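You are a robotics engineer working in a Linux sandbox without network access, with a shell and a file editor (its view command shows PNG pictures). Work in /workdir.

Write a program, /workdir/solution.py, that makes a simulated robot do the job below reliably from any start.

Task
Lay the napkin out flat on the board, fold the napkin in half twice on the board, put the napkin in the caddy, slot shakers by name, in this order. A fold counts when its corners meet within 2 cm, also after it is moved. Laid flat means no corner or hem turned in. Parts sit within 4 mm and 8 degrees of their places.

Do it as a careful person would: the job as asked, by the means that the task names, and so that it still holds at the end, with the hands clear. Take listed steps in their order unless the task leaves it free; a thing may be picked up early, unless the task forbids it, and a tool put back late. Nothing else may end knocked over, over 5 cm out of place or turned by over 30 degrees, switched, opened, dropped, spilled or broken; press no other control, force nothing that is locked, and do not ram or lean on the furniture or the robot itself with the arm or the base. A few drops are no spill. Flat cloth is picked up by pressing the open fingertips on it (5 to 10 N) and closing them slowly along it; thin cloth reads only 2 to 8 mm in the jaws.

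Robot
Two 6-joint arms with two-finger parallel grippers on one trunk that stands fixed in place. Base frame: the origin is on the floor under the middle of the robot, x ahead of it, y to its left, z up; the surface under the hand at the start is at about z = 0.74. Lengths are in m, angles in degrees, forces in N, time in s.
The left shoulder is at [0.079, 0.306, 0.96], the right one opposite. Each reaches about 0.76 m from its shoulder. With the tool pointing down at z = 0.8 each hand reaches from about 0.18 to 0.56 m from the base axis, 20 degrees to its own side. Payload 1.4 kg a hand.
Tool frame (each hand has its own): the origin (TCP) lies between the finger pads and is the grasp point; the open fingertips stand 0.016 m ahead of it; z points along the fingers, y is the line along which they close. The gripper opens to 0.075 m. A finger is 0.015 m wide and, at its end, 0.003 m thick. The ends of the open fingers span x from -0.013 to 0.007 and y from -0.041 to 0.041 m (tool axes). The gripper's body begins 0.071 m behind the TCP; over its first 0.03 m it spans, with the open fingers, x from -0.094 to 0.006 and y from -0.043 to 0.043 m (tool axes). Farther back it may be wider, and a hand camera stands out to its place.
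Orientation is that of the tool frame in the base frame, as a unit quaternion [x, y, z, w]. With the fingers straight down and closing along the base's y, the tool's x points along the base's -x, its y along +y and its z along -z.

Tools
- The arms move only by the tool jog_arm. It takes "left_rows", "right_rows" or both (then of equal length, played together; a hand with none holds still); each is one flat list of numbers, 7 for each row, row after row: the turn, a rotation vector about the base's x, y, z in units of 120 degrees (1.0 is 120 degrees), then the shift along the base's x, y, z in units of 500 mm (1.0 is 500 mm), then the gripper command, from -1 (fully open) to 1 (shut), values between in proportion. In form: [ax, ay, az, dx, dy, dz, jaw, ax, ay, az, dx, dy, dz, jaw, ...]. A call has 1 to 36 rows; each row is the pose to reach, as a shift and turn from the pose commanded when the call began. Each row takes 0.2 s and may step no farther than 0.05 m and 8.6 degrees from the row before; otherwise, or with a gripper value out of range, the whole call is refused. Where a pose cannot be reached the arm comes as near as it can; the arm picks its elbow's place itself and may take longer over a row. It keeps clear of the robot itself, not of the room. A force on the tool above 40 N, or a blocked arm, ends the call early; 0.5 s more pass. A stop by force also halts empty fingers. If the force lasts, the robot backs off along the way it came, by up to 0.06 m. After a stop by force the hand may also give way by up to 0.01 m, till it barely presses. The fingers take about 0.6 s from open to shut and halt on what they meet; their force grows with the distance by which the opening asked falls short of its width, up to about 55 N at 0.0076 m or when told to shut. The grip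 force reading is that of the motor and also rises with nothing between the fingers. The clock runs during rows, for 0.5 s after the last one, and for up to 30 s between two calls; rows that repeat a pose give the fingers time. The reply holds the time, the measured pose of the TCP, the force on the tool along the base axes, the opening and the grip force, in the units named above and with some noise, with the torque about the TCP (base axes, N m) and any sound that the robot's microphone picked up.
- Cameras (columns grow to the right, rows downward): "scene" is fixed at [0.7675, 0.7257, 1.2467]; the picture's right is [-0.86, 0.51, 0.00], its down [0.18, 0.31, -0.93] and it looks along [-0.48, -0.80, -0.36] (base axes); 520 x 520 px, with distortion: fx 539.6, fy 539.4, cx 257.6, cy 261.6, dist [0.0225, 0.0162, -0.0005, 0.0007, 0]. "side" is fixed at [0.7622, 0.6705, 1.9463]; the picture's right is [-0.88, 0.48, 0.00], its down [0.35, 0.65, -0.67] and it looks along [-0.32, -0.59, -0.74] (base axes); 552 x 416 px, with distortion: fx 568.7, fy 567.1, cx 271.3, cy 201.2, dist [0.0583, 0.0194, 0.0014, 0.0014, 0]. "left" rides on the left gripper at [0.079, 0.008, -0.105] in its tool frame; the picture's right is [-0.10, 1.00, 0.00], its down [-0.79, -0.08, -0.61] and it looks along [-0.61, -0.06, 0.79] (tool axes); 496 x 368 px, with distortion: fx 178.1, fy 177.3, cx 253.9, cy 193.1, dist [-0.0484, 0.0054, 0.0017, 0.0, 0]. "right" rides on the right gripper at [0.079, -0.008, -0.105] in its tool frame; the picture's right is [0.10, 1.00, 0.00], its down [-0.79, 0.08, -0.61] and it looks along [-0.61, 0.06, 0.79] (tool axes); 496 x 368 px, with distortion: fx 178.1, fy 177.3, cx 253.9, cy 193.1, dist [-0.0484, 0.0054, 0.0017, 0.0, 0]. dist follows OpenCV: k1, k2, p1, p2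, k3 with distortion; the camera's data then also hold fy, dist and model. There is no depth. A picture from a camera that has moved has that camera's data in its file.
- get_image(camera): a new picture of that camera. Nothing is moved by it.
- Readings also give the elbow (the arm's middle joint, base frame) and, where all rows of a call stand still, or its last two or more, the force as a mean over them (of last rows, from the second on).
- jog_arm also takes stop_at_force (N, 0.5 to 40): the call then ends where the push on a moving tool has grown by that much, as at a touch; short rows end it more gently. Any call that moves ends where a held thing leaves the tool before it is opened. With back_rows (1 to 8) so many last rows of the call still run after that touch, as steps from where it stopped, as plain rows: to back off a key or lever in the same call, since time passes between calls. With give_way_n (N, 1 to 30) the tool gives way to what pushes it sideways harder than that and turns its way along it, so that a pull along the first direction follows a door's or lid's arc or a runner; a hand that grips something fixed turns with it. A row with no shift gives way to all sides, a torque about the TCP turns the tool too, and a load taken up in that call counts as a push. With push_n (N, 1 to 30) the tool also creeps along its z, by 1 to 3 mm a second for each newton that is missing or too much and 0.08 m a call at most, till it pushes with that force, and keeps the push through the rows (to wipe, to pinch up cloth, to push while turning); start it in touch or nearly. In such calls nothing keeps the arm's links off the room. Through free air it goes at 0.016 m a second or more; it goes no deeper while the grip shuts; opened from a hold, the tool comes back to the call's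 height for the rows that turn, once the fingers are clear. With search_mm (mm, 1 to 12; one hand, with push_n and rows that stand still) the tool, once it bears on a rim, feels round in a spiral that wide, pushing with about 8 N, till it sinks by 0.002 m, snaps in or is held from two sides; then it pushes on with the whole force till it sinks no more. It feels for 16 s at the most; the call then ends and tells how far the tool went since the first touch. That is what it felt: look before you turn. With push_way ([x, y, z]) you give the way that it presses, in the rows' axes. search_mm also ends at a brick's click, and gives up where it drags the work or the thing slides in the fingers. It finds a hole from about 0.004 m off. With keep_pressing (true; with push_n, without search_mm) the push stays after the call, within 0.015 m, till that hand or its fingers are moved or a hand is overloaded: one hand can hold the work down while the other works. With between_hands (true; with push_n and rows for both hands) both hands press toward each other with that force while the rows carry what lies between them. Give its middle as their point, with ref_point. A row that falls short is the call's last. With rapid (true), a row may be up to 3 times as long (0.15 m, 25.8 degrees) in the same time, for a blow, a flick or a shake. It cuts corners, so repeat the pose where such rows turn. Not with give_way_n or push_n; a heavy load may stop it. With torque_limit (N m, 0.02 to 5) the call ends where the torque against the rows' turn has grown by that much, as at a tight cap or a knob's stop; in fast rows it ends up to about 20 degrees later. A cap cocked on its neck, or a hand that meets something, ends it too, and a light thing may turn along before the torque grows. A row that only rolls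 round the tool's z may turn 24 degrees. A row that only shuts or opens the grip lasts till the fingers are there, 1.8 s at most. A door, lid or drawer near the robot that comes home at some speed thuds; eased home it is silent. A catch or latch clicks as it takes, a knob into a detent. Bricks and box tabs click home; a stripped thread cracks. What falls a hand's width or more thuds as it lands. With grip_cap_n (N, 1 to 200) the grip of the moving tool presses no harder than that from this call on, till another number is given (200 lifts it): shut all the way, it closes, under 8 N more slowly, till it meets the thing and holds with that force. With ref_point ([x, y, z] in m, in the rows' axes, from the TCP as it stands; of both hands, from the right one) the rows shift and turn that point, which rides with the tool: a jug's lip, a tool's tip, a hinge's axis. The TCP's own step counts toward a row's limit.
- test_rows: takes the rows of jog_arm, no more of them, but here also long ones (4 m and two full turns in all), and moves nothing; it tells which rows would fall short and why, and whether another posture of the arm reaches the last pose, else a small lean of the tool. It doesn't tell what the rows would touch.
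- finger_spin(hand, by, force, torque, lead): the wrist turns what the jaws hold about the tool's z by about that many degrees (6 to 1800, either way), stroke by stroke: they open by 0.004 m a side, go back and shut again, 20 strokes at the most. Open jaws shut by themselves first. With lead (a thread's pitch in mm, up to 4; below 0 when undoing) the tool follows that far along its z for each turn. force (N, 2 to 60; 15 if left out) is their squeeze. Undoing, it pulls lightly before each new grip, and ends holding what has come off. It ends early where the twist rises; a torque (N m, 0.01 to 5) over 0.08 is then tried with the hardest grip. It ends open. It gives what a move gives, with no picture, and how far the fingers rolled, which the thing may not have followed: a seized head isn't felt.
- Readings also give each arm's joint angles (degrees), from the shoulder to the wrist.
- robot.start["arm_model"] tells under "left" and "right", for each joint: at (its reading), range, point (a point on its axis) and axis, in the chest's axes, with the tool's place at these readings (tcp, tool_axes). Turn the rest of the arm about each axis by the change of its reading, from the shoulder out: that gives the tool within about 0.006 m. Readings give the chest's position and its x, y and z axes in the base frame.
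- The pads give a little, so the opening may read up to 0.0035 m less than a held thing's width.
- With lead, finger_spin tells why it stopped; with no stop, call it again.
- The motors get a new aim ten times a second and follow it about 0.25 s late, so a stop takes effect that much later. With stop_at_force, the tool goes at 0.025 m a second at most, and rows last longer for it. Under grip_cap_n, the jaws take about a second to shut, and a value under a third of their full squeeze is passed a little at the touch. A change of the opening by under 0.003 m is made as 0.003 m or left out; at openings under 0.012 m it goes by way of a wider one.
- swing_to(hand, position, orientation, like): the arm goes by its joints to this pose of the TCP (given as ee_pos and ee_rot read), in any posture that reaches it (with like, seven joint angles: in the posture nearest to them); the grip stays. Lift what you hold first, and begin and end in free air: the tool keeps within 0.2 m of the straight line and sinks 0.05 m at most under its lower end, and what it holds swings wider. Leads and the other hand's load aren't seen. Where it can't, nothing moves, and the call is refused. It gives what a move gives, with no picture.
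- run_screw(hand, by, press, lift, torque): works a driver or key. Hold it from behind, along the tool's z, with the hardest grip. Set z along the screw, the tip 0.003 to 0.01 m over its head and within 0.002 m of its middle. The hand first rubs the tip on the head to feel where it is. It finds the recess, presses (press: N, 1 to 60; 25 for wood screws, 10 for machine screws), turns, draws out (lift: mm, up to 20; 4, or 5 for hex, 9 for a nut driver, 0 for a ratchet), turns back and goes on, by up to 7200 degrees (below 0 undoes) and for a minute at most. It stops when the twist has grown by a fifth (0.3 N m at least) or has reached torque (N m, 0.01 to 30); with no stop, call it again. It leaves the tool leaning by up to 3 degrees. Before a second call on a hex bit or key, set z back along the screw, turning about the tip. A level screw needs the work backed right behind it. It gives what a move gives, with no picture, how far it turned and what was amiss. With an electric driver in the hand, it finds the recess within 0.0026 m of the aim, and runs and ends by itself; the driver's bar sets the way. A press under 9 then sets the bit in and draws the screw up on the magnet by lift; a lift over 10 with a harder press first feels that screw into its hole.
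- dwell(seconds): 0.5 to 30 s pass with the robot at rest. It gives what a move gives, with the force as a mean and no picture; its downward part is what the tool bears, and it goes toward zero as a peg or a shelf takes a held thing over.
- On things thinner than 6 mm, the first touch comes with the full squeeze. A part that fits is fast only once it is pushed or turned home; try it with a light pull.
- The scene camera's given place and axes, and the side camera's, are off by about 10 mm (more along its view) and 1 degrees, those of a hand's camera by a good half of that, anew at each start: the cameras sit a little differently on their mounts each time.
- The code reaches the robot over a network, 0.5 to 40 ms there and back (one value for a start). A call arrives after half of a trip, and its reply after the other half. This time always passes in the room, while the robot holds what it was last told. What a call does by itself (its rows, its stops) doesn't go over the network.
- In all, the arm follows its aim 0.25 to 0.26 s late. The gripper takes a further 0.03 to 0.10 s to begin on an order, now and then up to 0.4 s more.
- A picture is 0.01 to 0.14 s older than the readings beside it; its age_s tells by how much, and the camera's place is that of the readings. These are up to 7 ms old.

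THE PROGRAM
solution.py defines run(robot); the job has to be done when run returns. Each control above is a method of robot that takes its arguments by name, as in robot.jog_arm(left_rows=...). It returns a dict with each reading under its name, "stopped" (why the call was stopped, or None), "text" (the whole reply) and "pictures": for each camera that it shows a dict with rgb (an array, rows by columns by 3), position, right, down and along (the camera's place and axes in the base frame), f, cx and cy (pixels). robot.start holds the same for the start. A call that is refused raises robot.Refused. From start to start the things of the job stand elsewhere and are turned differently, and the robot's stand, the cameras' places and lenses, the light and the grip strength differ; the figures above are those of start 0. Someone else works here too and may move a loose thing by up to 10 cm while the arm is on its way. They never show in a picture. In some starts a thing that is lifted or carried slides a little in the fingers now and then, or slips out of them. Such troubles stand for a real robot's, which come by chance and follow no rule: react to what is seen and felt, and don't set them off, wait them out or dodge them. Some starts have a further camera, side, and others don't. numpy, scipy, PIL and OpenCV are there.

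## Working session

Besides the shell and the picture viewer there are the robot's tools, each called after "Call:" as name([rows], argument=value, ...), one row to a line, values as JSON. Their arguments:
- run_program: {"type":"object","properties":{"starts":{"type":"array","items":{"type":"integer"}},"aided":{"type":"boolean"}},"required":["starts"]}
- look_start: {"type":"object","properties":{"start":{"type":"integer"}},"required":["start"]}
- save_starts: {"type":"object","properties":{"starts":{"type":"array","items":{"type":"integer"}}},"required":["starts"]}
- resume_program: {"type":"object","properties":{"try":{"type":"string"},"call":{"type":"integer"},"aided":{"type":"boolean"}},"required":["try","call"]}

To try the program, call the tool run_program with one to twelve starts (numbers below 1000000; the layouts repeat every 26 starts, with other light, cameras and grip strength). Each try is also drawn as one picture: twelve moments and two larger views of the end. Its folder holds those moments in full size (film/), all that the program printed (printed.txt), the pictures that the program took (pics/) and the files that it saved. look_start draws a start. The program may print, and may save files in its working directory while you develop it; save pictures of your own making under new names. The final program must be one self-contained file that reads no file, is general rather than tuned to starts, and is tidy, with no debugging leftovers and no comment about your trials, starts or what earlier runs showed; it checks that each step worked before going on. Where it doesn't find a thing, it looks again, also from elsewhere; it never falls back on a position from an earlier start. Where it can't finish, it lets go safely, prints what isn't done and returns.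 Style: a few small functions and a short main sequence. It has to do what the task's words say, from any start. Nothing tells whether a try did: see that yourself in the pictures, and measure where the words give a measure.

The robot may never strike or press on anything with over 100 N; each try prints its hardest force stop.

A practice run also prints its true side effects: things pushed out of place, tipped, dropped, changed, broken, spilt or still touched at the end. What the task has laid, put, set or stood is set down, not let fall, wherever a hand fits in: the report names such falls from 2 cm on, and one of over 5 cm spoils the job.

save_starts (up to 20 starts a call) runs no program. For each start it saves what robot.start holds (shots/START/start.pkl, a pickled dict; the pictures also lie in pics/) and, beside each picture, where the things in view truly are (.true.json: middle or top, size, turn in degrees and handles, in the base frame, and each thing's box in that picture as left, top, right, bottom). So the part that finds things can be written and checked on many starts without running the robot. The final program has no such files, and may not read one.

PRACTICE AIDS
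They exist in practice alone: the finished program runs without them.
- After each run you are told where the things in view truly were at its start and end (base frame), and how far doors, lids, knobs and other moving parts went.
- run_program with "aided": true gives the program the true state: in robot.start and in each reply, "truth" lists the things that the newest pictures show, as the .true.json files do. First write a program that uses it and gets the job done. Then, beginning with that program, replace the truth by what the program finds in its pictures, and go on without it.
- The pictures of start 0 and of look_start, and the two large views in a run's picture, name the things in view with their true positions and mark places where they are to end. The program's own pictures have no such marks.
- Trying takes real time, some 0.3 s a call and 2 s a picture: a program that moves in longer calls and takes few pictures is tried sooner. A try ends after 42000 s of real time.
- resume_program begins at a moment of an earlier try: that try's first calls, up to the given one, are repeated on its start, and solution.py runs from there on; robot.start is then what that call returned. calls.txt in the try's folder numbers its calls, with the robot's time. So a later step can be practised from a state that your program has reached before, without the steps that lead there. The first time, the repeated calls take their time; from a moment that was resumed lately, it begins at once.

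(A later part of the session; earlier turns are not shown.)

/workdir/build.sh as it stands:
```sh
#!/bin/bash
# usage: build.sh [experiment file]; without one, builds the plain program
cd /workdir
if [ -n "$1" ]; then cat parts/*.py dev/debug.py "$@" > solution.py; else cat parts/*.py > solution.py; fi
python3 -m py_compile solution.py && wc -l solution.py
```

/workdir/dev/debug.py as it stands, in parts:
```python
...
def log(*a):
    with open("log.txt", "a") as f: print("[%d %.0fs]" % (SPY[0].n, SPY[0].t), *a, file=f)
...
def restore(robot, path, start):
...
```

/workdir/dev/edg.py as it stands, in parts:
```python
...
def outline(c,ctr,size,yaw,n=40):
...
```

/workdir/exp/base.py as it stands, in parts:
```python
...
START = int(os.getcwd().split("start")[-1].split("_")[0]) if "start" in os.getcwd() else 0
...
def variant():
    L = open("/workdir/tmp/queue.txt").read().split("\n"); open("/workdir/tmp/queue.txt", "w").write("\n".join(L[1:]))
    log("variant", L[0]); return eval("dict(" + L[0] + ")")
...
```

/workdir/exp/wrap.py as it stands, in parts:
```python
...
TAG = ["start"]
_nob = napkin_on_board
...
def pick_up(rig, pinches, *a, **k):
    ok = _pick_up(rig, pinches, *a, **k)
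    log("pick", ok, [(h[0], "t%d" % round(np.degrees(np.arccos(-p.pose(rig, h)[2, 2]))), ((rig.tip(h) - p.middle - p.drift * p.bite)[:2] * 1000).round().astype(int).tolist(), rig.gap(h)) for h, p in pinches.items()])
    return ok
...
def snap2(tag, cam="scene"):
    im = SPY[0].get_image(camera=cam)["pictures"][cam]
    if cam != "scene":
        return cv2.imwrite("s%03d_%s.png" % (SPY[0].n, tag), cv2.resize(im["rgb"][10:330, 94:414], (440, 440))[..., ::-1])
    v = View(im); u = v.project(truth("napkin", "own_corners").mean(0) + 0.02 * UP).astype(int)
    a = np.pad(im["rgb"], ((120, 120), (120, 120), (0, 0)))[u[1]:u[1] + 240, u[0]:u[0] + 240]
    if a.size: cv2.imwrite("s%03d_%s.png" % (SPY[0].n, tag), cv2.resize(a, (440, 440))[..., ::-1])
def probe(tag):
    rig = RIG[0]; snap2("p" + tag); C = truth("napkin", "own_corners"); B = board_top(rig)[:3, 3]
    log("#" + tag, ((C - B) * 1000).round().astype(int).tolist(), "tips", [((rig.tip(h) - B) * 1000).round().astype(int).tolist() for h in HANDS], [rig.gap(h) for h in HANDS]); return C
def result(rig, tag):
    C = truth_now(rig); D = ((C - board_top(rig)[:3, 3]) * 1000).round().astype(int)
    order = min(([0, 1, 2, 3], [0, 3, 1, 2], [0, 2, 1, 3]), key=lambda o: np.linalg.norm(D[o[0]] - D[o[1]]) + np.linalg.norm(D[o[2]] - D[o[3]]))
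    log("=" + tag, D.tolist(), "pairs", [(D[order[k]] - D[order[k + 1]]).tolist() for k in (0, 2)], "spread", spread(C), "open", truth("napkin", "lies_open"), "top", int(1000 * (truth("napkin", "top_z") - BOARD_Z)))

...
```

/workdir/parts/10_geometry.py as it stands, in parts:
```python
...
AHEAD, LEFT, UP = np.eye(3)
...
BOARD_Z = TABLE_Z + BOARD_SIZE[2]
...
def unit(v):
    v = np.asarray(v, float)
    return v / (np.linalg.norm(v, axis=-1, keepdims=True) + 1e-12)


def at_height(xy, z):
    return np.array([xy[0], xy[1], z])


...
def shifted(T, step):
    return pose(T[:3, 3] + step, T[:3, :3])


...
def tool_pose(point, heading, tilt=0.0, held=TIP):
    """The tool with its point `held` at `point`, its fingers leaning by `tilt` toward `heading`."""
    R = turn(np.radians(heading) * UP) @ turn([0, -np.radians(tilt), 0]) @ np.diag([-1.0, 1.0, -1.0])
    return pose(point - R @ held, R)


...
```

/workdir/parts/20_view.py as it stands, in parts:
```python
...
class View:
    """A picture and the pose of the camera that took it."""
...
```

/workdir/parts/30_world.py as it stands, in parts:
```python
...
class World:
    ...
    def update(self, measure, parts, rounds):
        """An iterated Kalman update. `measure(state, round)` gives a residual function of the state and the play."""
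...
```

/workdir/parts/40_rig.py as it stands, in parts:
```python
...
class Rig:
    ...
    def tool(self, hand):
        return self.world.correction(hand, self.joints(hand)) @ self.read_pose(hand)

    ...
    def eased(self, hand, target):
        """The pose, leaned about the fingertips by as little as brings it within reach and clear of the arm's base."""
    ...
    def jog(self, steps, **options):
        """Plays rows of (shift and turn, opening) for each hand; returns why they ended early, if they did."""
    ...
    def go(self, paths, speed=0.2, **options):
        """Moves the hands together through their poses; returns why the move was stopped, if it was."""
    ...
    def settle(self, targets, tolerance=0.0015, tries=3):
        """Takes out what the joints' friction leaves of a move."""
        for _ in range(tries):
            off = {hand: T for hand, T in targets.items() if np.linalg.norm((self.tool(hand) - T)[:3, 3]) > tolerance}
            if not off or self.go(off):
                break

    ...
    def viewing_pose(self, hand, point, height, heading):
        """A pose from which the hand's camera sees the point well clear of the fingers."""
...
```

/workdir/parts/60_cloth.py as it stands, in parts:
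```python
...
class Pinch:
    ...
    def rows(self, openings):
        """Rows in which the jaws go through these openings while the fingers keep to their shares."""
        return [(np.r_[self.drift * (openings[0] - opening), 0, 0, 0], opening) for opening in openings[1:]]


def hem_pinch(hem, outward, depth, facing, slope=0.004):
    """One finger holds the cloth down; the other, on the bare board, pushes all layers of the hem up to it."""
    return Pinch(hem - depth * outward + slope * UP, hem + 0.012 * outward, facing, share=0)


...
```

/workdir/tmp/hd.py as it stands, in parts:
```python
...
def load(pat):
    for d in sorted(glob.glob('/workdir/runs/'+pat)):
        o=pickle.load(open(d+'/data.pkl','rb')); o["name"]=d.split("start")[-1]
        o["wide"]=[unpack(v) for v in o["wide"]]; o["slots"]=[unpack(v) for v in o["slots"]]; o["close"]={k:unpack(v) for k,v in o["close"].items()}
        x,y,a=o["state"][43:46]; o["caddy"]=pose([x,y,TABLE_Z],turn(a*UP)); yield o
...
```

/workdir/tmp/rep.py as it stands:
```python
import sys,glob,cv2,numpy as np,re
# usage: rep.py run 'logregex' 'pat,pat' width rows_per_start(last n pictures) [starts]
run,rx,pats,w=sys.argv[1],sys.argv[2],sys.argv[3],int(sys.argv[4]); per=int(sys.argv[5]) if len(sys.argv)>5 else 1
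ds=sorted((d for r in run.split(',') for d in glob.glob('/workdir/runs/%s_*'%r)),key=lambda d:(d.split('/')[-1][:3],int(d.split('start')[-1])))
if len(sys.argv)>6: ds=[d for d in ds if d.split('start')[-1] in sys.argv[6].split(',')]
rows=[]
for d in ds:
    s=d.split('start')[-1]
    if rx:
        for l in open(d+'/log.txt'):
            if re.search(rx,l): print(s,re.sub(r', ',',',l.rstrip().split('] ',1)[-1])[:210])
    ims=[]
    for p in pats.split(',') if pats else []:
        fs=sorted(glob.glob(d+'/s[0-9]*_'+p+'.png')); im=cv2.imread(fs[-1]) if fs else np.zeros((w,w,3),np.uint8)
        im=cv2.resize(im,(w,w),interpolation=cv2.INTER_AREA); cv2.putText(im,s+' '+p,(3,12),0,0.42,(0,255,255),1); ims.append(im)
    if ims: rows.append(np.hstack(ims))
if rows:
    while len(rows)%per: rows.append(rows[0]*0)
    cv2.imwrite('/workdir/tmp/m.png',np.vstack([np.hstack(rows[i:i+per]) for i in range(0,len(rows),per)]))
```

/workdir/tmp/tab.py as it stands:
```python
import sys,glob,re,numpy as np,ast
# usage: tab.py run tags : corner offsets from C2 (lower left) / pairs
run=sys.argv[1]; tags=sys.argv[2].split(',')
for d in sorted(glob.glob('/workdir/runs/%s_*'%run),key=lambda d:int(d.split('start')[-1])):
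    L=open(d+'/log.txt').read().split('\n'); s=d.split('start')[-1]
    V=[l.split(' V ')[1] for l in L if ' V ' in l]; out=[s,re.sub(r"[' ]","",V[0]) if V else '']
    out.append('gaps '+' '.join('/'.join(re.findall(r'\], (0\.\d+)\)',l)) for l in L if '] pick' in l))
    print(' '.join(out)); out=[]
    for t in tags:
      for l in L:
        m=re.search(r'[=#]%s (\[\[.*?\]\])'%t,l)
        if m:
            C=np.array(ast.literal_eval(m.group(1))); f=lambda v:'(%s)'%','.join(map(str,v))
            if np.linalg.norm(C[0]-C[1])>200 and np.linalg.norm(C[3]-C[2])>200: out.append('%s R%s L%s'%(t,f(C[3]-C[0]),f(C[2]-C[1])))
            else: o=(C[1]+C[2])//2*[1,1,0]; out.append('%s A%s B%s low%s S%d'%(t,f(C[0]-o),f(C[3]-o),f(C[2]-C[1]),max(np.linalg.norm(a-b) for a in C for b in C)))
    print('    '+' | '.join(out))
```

View /workdir/tmp/m.png

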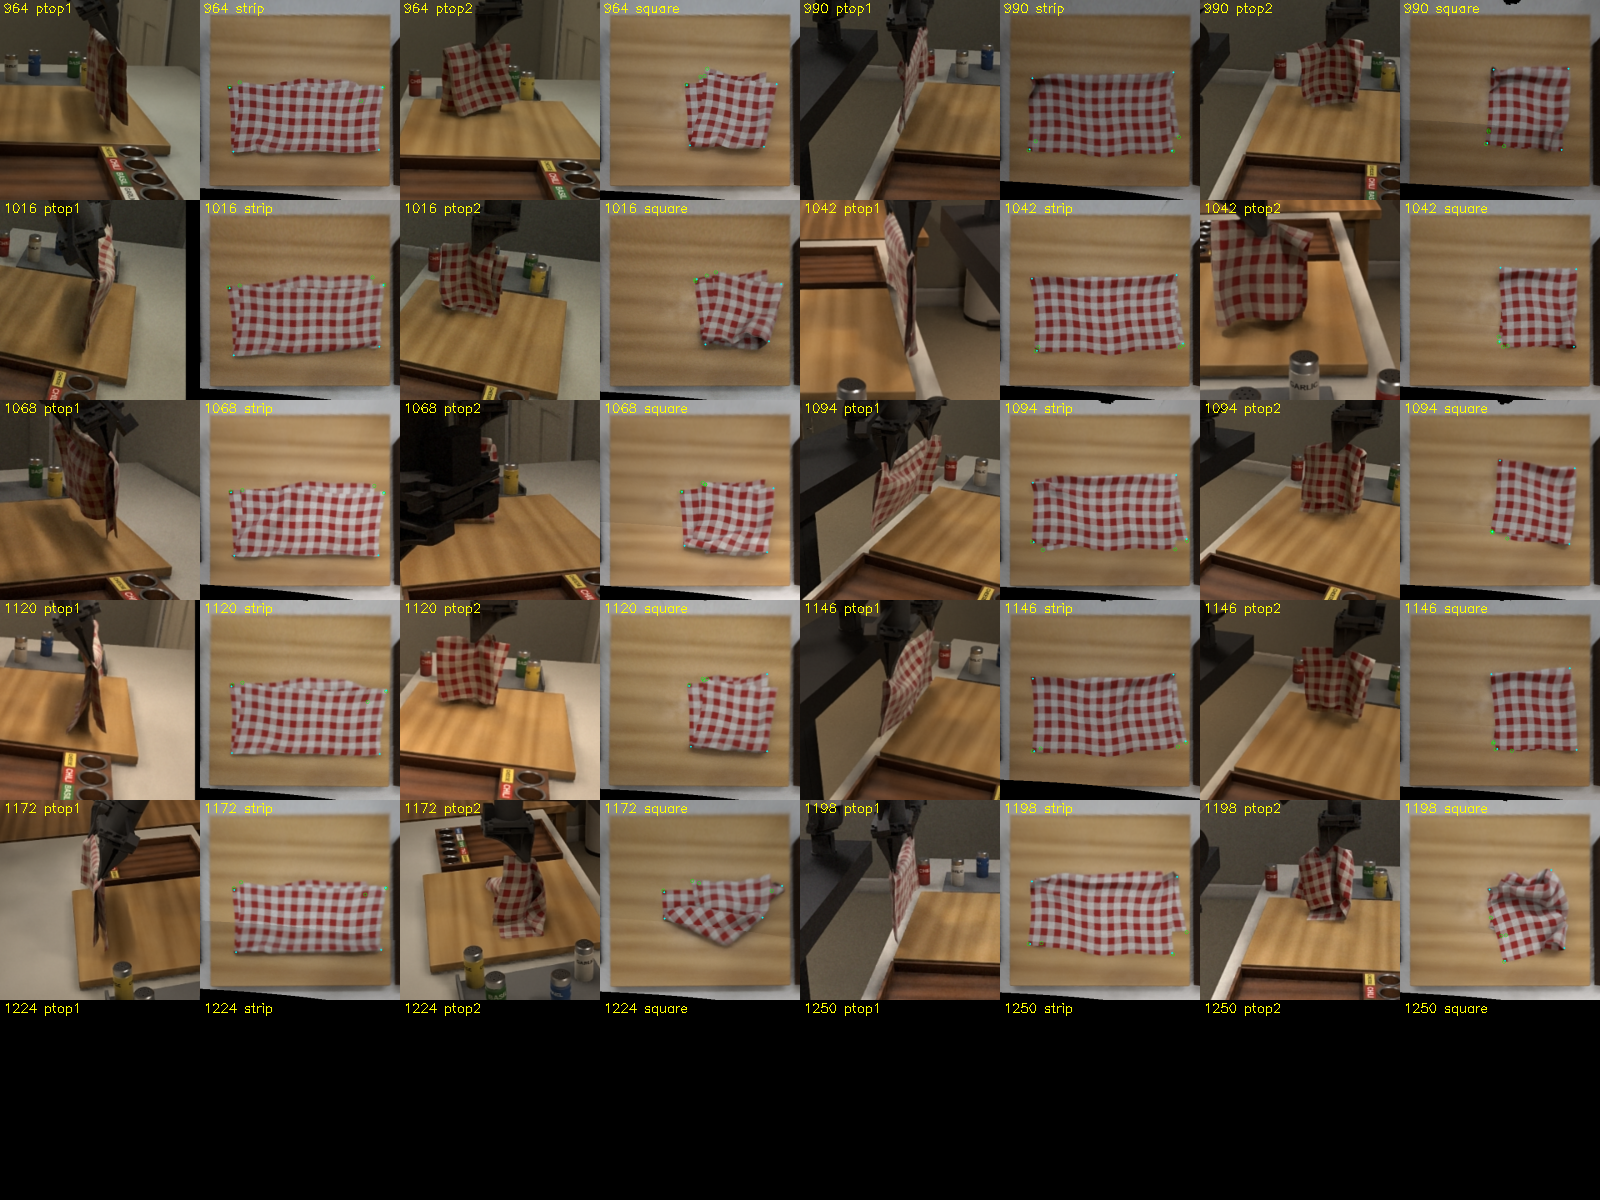

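```bash
cd /workdir; ls runs/098_start1042 | grep -E 'cp|strip' | tr '\n' ' '; sed -n 1,45p parts/20_view.py
cat >> exp/wrap.py <<'EOF'
def saved_napkin(rig, run, call):
    import glob
    views = []
    for d in pickle.load(open(glob.glob("/workdir/runs/%s_start%d/k%03d_*.pkl" % (run, START, call))[0], "rb"))["views"]:
        v = View.__new__(View); v.__dict__.update(d, rgb=d["rgb"].astype(np.float32), free=d["free"].astype(np.float32)); views.append(v)
    return _nob(rig, views)
def at_call(robot, run, call):
    rig = restore(robot, "/workdir/runs/%s_start%d/cp%03d.pkl" % (run, START, call), START)[0]; log("clock", time.strftime("%H:%M:%S")); return rig
EOF
grep -n "free" parts/20_view.py
```

```text
cp017.pkl cp030.pkl cp042.pkl cp053.pkl cp066.pkl cp089.pkl cp112.pkl k089_strip.pkl s089_strip.png 

# ---------------------------------------------------------------- pictures

def sample(image, uv):
    uv = np.asarray(uv, np.float32)
    flat = uv if uv.ndim == 3 else uv.reshape(-1, 1, 2)
    values = cv2.remap(image, flat, None, cv2.INTER_LINEAR, borderMode=cv2.BORDER_CONSTANT)
    return values.reshape(uv.shape[:-1] + image.shape[2:])


def tones(rgb):
    """Brightness, and the logs of red over green and of green over blue."""
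    logs = np.log(np.maximum(rgb, 0) + 4)
    return rgb.max(-1), logs[..., 0] - logs[..., 1], logs[..., 1] - logs[..., 2]


def is_board(rgb):
    value, red, yellow = tones(rgb)
    return (value > 45) & (yellow > 0.14) & (red > 0.06) & (red < 0.08 + 0.75 * yellow)


def is_caddy(rgb):
    value, red, yellow = tones(rgb)
    return (value > 15) & (red > 0.15) & (yellow > 0.04) & (red > 0.08 + 0.75 * yellow)


def is_check(rgb):
    """The red and pink squares of the napkin."""
    value, red, yellow = tones(rgb)
    return (value > 30) & (red > 0.22) & (yellow < 0.04 + 0.1 * red)


def is_table(rgb):
    value, red, yellow = tones(rgb)
    return (value > 55) & (np.abs(red) < 0.11) & (np.abs(yellow) < 0.14)


class View:
    """A picture and the pose of the camera that took it."""

    def __init__(self, picture):
        self.rgb = picture["rgb"].astype(np.float32)
        self.focal = np.array([picture["f"], picture.get("fy", picture["f"])])
        self.centre = np.array([picture["cx"], picture["cy"]])
49:        self.free = np.ones(self.rgb.shape[:2], np.float32)
75:        """The colour at each point, and whether the point is in free view."""
77:        return sample(self.rgb, uv), (sample(self.free, uv) > 0.99) & self.faces(points)
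88:        cv2.fillConvexPoly(self.free, hull, 0)
89:        cv2.polylines(self.free, [hull], True, 0, 2 * margin)
184:    free = sample(view.free, line) > 0.99
187:    fits = np.roll(belongs(rgb) & free, 5, 1) & np.roll(is_table(rgb) & free, -5, 1)
```

```bash
cd /workdir; cat > exp/p9.py <<'EOF'
def flip(rig, strip, V):
    TAG[0] = "fold2"; d, h = V.get("d", 0.038), V.get("h", 0.01); C = strip.corners; hand = "right"
    along = unit(C[1] - C[2] + C[0] - C[3]); inward = np.cross(along, UP)
    start = strip.outline[np.linalg.norm(strip.outline - (C[2] + V.get("f", 0.42) * (C[3] - C[2])), axis=1).argmin()]
    start = start + V.get("skip", 0.007) * along
    pinch = hem_pinch(start - V.get("skip", 0.007) * along, -along, d + V.get("skip", 0.007), 0, V.get("slope", 0.002)); a = at_height(pinch.first, BOARD_Z)
    b = C[1] + ((start - C[2]) @ inward) * inward - (d + V.get("short", 0.006)) * along
    def shot(tag): snap2(tag, hand); probe(tag)
    if pick_up(rig, {hand: pinch}):
        shot("held")
        def P(t):
            mid, L = (a + b) / 2, (b - a) / 2
            return tool_pose(mid - L * np.cos(t) + (h + V.get("k", 0.9) * np.linalg.norm(L) * np.sin(t)) * UP, pinch.heading)
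        rig.go({hand: [P(t) for t in np.radians([20, 45, 70, 90, 105, 120, 140])]}, 0.12); shot("top")
        rig.go({hand: [P(t) for t in np.radians([165, 180])]}, 0.1); rig.settle({hand: rig.eased(hand, P(np.pi))}, 0.002)
        shot("down")
        rig.jog({hand: pinch.rows(np.r_[0, np.linspace(0.013, 0.05, 4), 0.05, 0.05])}); shot("open")
        rig.go({hand: shifted(rig.tool(hand), 0.03 * along)}, 0.06); shot("half")
        rig.go({hand: shifted(rig.tool(hand), 0.06 * along)}, 0.06); shot("swept")
    rig.go({hand: rig.viewing_pose(hand, C[1] + 0.07 * inward - 0.04 * along, 0.9, 0)}); snap2("end", hand); result(rig, "square")
def experiment(robot):
    rig = at_call(robot, "098", 89); V = variant(); log("V", V)
    flip(rig, saved_napkin(rig, "098", 89), V); log("clock", time.strftime("%H:%M:%S"))
EOF
./build.sh exp/base.py exp/wrap.py exp/p9.py; printf 'd=0.038\nd=0.03,slope=0\nd=0.022,slope=0.004\n' > tmp/queue.txt
```

```text
1543 solution.py
```

Call:
resume_program(try="098_start1042", call=89, aided=true)

```text
start 1042: the program ran to its end; ended at 159 s after 29 calls; force stops 0; side effects: none; picture: runs/099_start1042/film.png
truly, at the start (base frame, m): napkin middle [0.481, 0.127, 0.775], its own corners [[0.637, 0.095, 0.763], [0.554, 0.27, 0.763], [0.365, 0.101, 0.765], [0.424, -0.023, 0.763]], 45% lying open; board top [0.515, 0.082, 0.762], turned -90.0 degrees; caddy top [0.453, -0.27, 0.746], turned -90.0 degrees; cheese shaker middle [0.625, 0.342, 0.788], turned 95.0 degrees; chili shaker middle [0.319, 0.401, 0.778], turned -155.0 degrees; basil shaker middle [0.598, 0.429, 0.788], turned 10.0 degrees; garlic shaker middle [0.419, 0.372, 0.788], turned -5.0 degrees; fennel shaker middle [0.486, 0.45, 0.788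], turned 114.0 degrees; board middle [0.515, 0.082, 0.751], turned -90.0 degrees; caddy middle [0.489, -0.27, 0.755], turned -90.0 degrees; shaker stand middle [0.518, 0.405, 0.753], turned -88.0 degrees
truly, at the end (base frame, m): napkin middle [0.476, 0.187, 0.767], its own corners [[0.41, 0.212, 0.778], [0.416, 0.267, 0.763], [0.404, 0.27, 0.763], [0.417, 0.205, 0.777]], 26% lying open; board top [0.515, 0.082, 0.762], turned -90.0 degrees; caddy top [0.453, -0.27, 0.746], turned -90.0 degrees; cheese shaker middle [0.625, 0.342, 0.788], turned 95.0 degrees; chili shaker middle [0.319, 0.401, 0.778], turned -155.0 degrees; basil shaker middle [0.598, 0.429, 0.788], turned 10.0 degrees; garlic shaker middle [0.419, 0.372, 0.788], turned -5.0 degrees; fennel shaker middle [0.486, 0.45, 0.788], turned 114.0 degrees; board middle [0.515, 0.082, 0.751], turned -90.0 degrees; shaker stand middle [0.518, 0.405, 0.753], turned -88.0 degrees
```

Call:
resume_program(try="098_start1042", call=89, aided=true)

```text
start 1042: the program ran to its end; ended at 159 s after 30 calls; force stops 0; side effects: none; picture: runs/100_start1042/film.png
truly, at the start (base frame, m): napkin middle [0.481, 0.127, 0.775], its own corners [[0.637, 0.095, 0.763], [0.554, 0.27, 0.763], [0.365, 0.101, 0.765], [0.424, -0.023, 0.763]], 45% lying open; board top [0.515, 0.082, 0.762], turned -90.0 degrees; caddy top [0.453, -0.27, 0.746], turned -90.0 degrees; cheese shaker middle [0.625, 0.342, 0.788], turned 95.0 degrees; chili shaker middle [0.319, 0.401, 0.778], turned -155.0 degrees; basil shaker middle [0.598, 0.429, 0.788], turned 10.0 degrees; garlic shaker middle [0.419, 0.372, 0.788], turned -5.0 degrees; fennel shaker middle [0.486, 0.45, 0.788], turned 114.0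 degrees; board middle [0.515, 0.082, 0.751], turned -90.0 degrees; caddy middle [0.489, -0.27, 0.755], turned -90.0 degrees; shaker stand middle [0.518, 0.405, 0.753], turned -88.0 degrees
truly, at the end (base frame, m): napkin middle [0.482, 0.197, 0.767], its own corners [[0.414, 0.223, 0.766], [0.423, 0.273, 0.762], [0.416, 0.279, 0.763], [0.433, 0.303, 0.756]], 27% lying open; board top [0.515, 0.082, 0.762], turned -90.0 degrees; caddy top [0.453, -0.27, 0.746], turned -90.0 degrees; cheese shaker middle [0.625, 0.342, 0.788], turned 95.0 degrees; chili shaker middle [0.319, 0.401, 0.778], turned -155.0 degrees; basil shaker middle [0.598, 0.429, 0.788], turned 10.0 degrees; garlic shaker middle [0.419, 0.372, 0.788], turned -5.0 degrees; fennel shaker middle [0.486, 0.45, 0.788], turned 114.0 degrees; board middle [0.515, 0.082, 0.751], turned -90.0 degrees; shaker stand middle [0.518, 0.405, 0.753], turned -88.0 degrees
```

Call:
resume_program(try="098_start1042", call=89, aided=true)

```text
start 1042: the program ran to its end; ended at 158 s after 29 calls; force stops 0; side effects: none; picture: runs/101_start1042/film.png
truly, at the start (base frame, m): napkin middle [0.481, 0.127, 0.775], its own corners [[0.637, 0.095, 0.763], [0.554, 0.27, 0.763], [0.365, 0.101, 0.765], [0.424, -0.023, 0.763]], 45% lying open; board top [0.515, 0.082, 0.762], turned -90.0 degrees; caddy top [0.453, -0.27, 0.746], turned -90.0 degrees; cheese shaker middle [0.625, 0.342, 0.788], turned 95.0 degrees; chili shaker middle [0.319, 0.401, 0.778], turned -155.0 degrees; basil shaker middle [0.598, 0.429, 0.788], turned 10.0 degrees; garlic shaker middle [0.419, 0.372, 0.788], turned -5.0 degrees; fennel shaker middle [0.486, 0.45, 0.788], turned 114.0 degrees; board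 middle [0.515, 0.082, 0.751], turned -90.0 degrees; caddy middle [0.489, -0.27, 0.755], turned -90.0 degrees; shaker stand middle [0.518, 0.405, 0.753], turned -88.0 degrees
truly, at the end (base frame, m): napkin middle [0.454, 0.184, 0.767], its own corners [[0.375, 0.252, 0.769], [0.376, 0.243, 0.762], [0.368, 0.248, 0.763], [0.374, 0.268, 0.763]], 27% lying open; board top [0.515, 0.082, 0.762], turned -90.0 degrees; caddy top [0.453, -0.27, 0.746], turned -90.0 degrees; cheese shaker middle [0.625, 0.342, 0.788], turned 95.0 degrees; chili shaker middle [0.319, 0.401, 0.778], turned -155.0 degrees; basil shaker middle [0.598, 0.429, 0.788], turned 10.0 degrees; garlic shaker middle [0.419, 0.372, 0.788], turned -5.0 degrees; fennel shaker middle [0.486, 0.45, 0.788], turned 114.0 degrees; board middle [0.515, 0.082, 0.751], turned -90.0 degrees; shaker stand middle [0.518, 0.405, 0.753], turned -88.0 degrees
```

```bash
cd /workdir; grep -h clock runs/099*/log.txt runs/10[01]*/log.txt; for r in 099 100 101; do python3 tmp/tab.py $r held,top,down,open,half,swept,square; done; python3 tmp/rep.py 099,100,101 'Trace|Error' 'held,down,open,half,end' 320 1
```

```text
[0 0s] clock 23:59:14
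[29 158s] clock 00:03:44
[0 0s] clock 00:04:16
[30 159s] clock 00:08:39
[0 0s] clock 00:09:13
[29 158s] clock 00:13:13
1042 {d:0.038} gaps 0.0023
    held R(-3,1,0) L(-11,1,0) | top A(25,-90,41) B(36,-96,44) low(-11,1,0) S113 | down A(18,-57,11) B(16,-65,11) low(-12,1,0) S70 | open A(15,-55,15) B(14,-63,16) low(-11,1,0) S68 | half A(12,-56,16) B(11,-64,17) low(-12,2,0) S69 | swept A(3,-57,17) B(7,-63,17) low(-12,4,0) S68 | square A(0,-56,16) B(7,-63,15) low(-12,3,0) S67
1042 {d:0.03,slope:0} gaps 0.0028
    held R(-19,8,24) L(-9,4,0) | top A(20,-84,42) B(9,-88,48) low(-9,4,0) S102 | down A(15,-47,4) B(2,-6,35) low(-8,5,0) S53 | open A(14,-48,4) B(4,16,30) low(-9,4,0) S69 | half A(11,-48,4) B(7,17,28) low(-9,5,0) S69 | swept A(2,-44,4) B(15,25,-11) low(-8,6,1) S71 | square A(-5,-53,4) B(14,26,-6) low(-7,6,1) S81
1042 {d:0.022,slope:0.004} gaps 0.0039
    held R(-11,3,0) L(-8,6,0) | top A(0,-77,51) B(-6,-78,51) low(-8,6,0) S95 | down A(18,1,28) B(10,11,28) low(-8,6,0) S34 | open A(14,13,7) B(5,23,1) low(-8,5,1) S25 | half A(15,10,7) B(7,22,1) low(-8,6,1) S25 | swept A(18,8,7) B(12,20,-1) low(-7,8,0) S25 | square A(3,7,7) B(2,23,1) low(-8,5,1) S25
```

View /workdir/tmp/m.png

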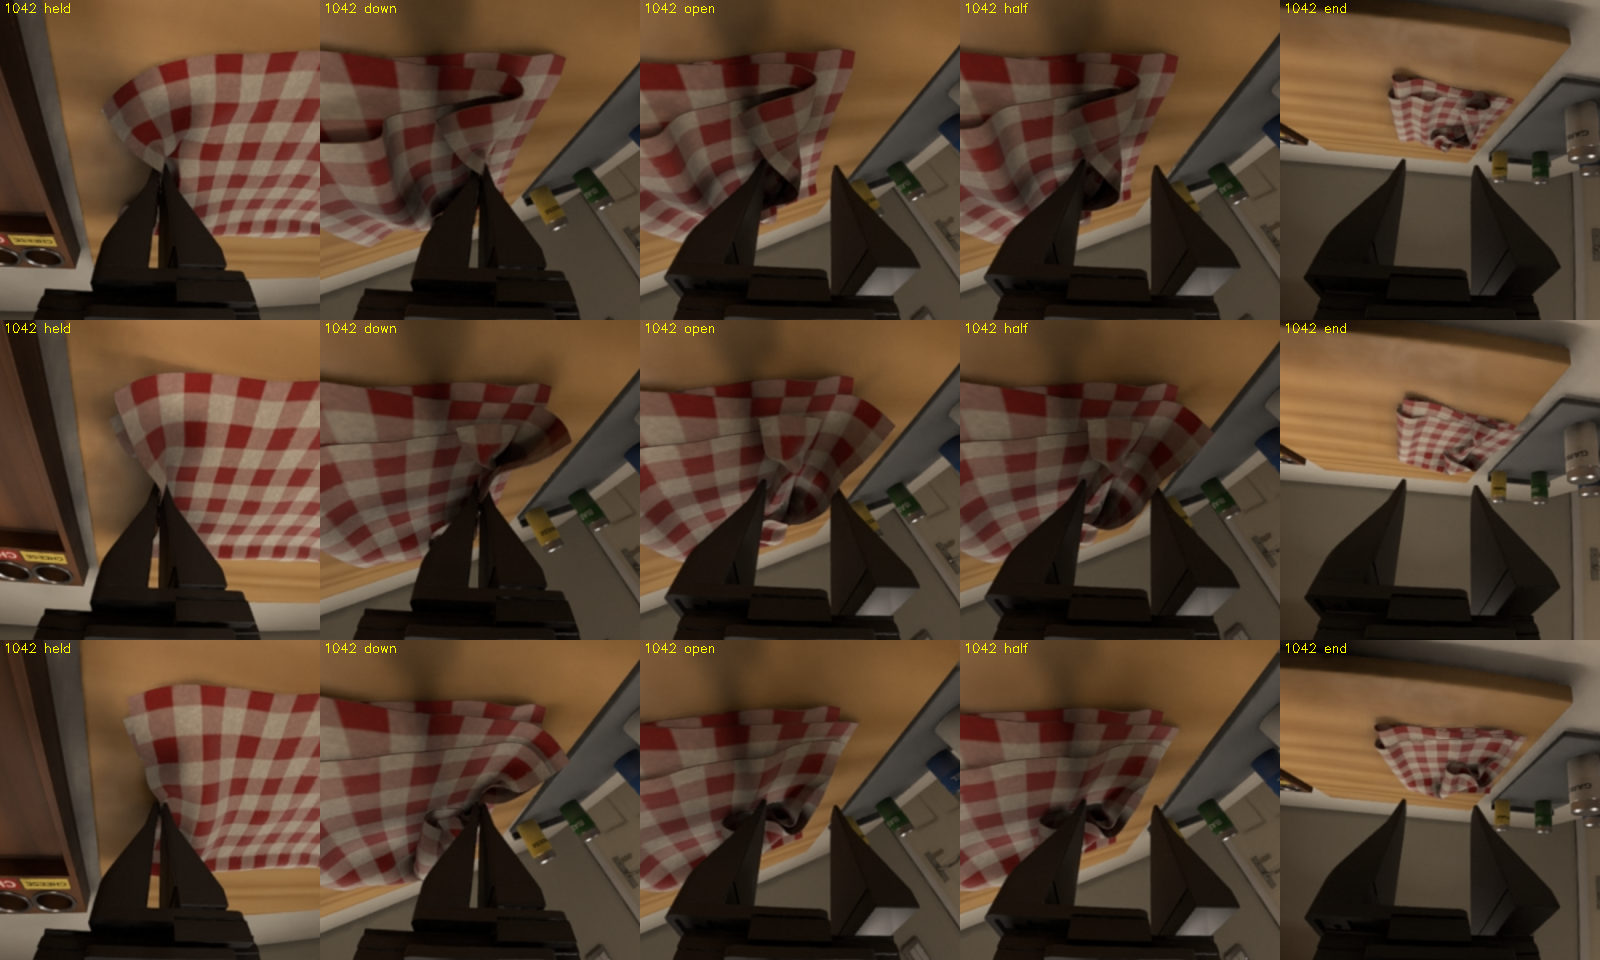

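```bash
cd /workdir; for s in 1224 1250; do grep '@' runs/098_start$s/log.txt | cut -c1-130; done; python3 - <<'EOF'
import glob,cv2,numpy as np
rows=[]
for s in (1224,1250):
    fs=sorted(glob.glob('/workdir/runs/098_start%d/s[0-9]*.png'%s))[:8]
    ims=[cv2.resize(cv2.imread(f),(200,200),interpolation=cv2.INTER_AREA) for f in fs]; ims+= [ims[0]*0]*(8-len(ims)); rows.append(np.hstack(ims))
cv2.imwrite('/workdir/tmp/m.png',np.vstack(rows))
EOF
```

```text
[18 26s] @start z[1 1 3 1] open 0.45 err [90 76 90 83] A0.43 [256 156 251 188] b[ -3 -12   4   5]
[31 44s] @draw_c z[  1   1 -21   1] open 0.60 err [90 52 81 85] A0.61 [251 290 288 180] b[-9 11  5  2]
[44 68s] @draw_c z[  1   1 -21   1] open 0.60 err [90 52 82 86] A0.61 [251 290 288 181] b[-9 11  5  3]
[54 85s] @draw_c z[  1 -21 -20   1] open 0.80 err [82 66 81 84] A0.82 [314 269 298 244] b[18  0  5  0]
[65 102s] @draw_c z[  1 -21 -20   1] open 0.80 err [82 64 80 84] A0.82 [313 270 298 244] b[19  3  5  0]
[78 118s] @unroll z[  1   1 -18   1] open 0.69 err [70 68 81 86] A0.70 [309 267 297 156] b[-2  1  4 -1]
[91 138s] @draw_c z[  1 -21 -16   1] open 0.82 err [86 61 81 81] A0.84 [300 267 300 272] b[-17   5   5   4]
[17 24s] @start z[1 1 3 1] open 0.45 err [ 2 24  8  7] A0.44 [257 163 252 186] b[ -5 -17   3   2]
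[30 49s] @draw_c z[1 1 1 1] open 0.81 err [3 5 2 3] A0.78 [304 224 275 312] b[-1  3 -3  5]
[41 63s] @draw_c z[1 1 1 1] open 0.86 err [3 2 2 2] A0.84 [307 287 276 306] b[-2  7 -2  7]
[52 80s] @draw_c z[1 1 1 1] open 0.95 err [4 2 1 3] A0.94 [308 314 312 304] b[0 4 4 7]
[63 97s] @draw_c z[1 1 1 1] open 0.98 err [4 1 1 2] A0.95 [308 313 313 315] b[ 1  4  4 67]
[76 119s] @unroll z[1 1 1 1] open 0.81 err [4 2 2 3] A0.80 [312 313 236 262] b[0 4 5 6]
[88 141s] @draw_c z[1 1 1 1] open 0.97 err [4 1 2 3] A0.95 [313 311 301 315] b[1 4 2 6]
[101 159s] @draw_c z[1 1 1 1] open 0.98 err [3 3 2 3] A0.97 [310 314 314 312] b[1 5 4 7]
```

View /workdir/tmp/m.png

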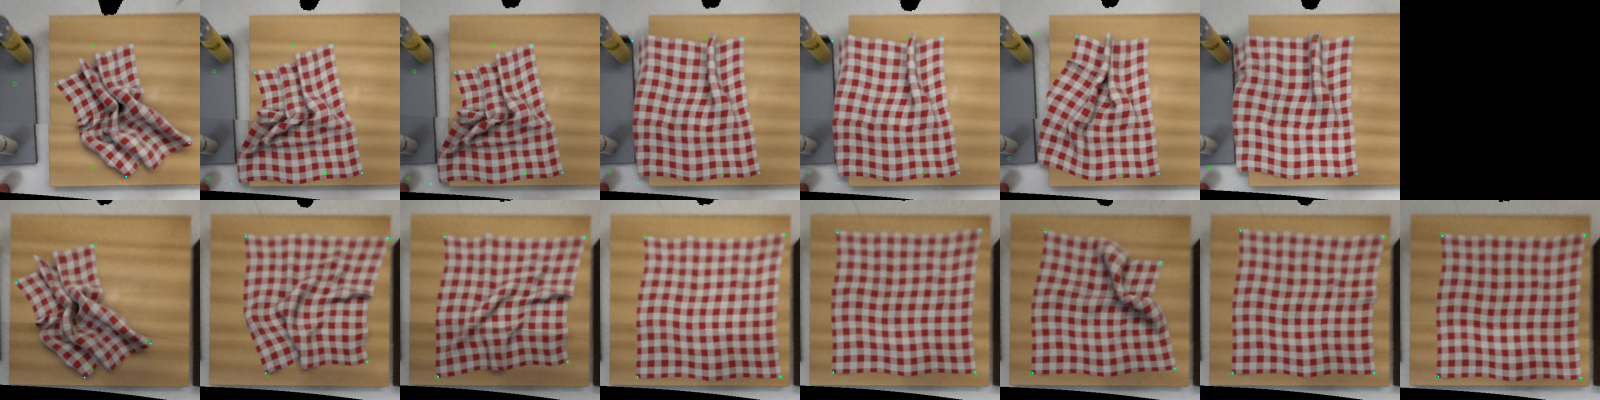

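```bash
cd /workdir; ls; ls exp parts; wc -l parts/*.py; cat build.sh
```

```text
__pycache__
build.sh
dev
exp
last.sh
parts
pics
runs
shots
show.py
solution.py
start0
tmp
exp:
base.py
cloth.py
common.py
e1.py
e10.py
e11.py
e12.py
e13.py
e14.py
e15.py
e16.py
e17.py
e18.py
e19.py
e2.py
e20.py
e21.py
e3.py
e4.py
e5.py
e6.py
e7.py
e8.py
e9.py
f1.py
f2.py
f3.py
f4.py
f5.py
f6.py
f7.py
g1.py
g2.py
g3.py
g4.py
g5.py
h1.py
p1.py
p2.py
p3.py
p4.py
p5.py
p6.py
p7.py
p8.py
p9.py
q1.py
wrap.py

parts:
10_geometry.py
20_view.py
30_world.py
40_rig.py
50_napkin_sight.py
60_cloth.py
70_shaker_sight.py
80_shakers.py
  139 parts/10_geometry.py
  213 parts/20_view.py
   96 parts/30_world.py
  235 parts/40_rig.py
  102 parts/50_napkin_sight.py
  262 parts/60_cloth.py
  123 parts/70_shaker_sight.py
  176 parts/80_shakers.py
 1346 total
#!/bin/bash
# usage: build.sh [experiment file]; without one, builds the plain program
cd /workdir
if [ -n "$1" ]; then cat parts/*.py dev/debug.py "$@" > solution.py; else cat parts/*.py > solution.py; fi
python3 -m py_compile solution.py && wc -l solution.py
```

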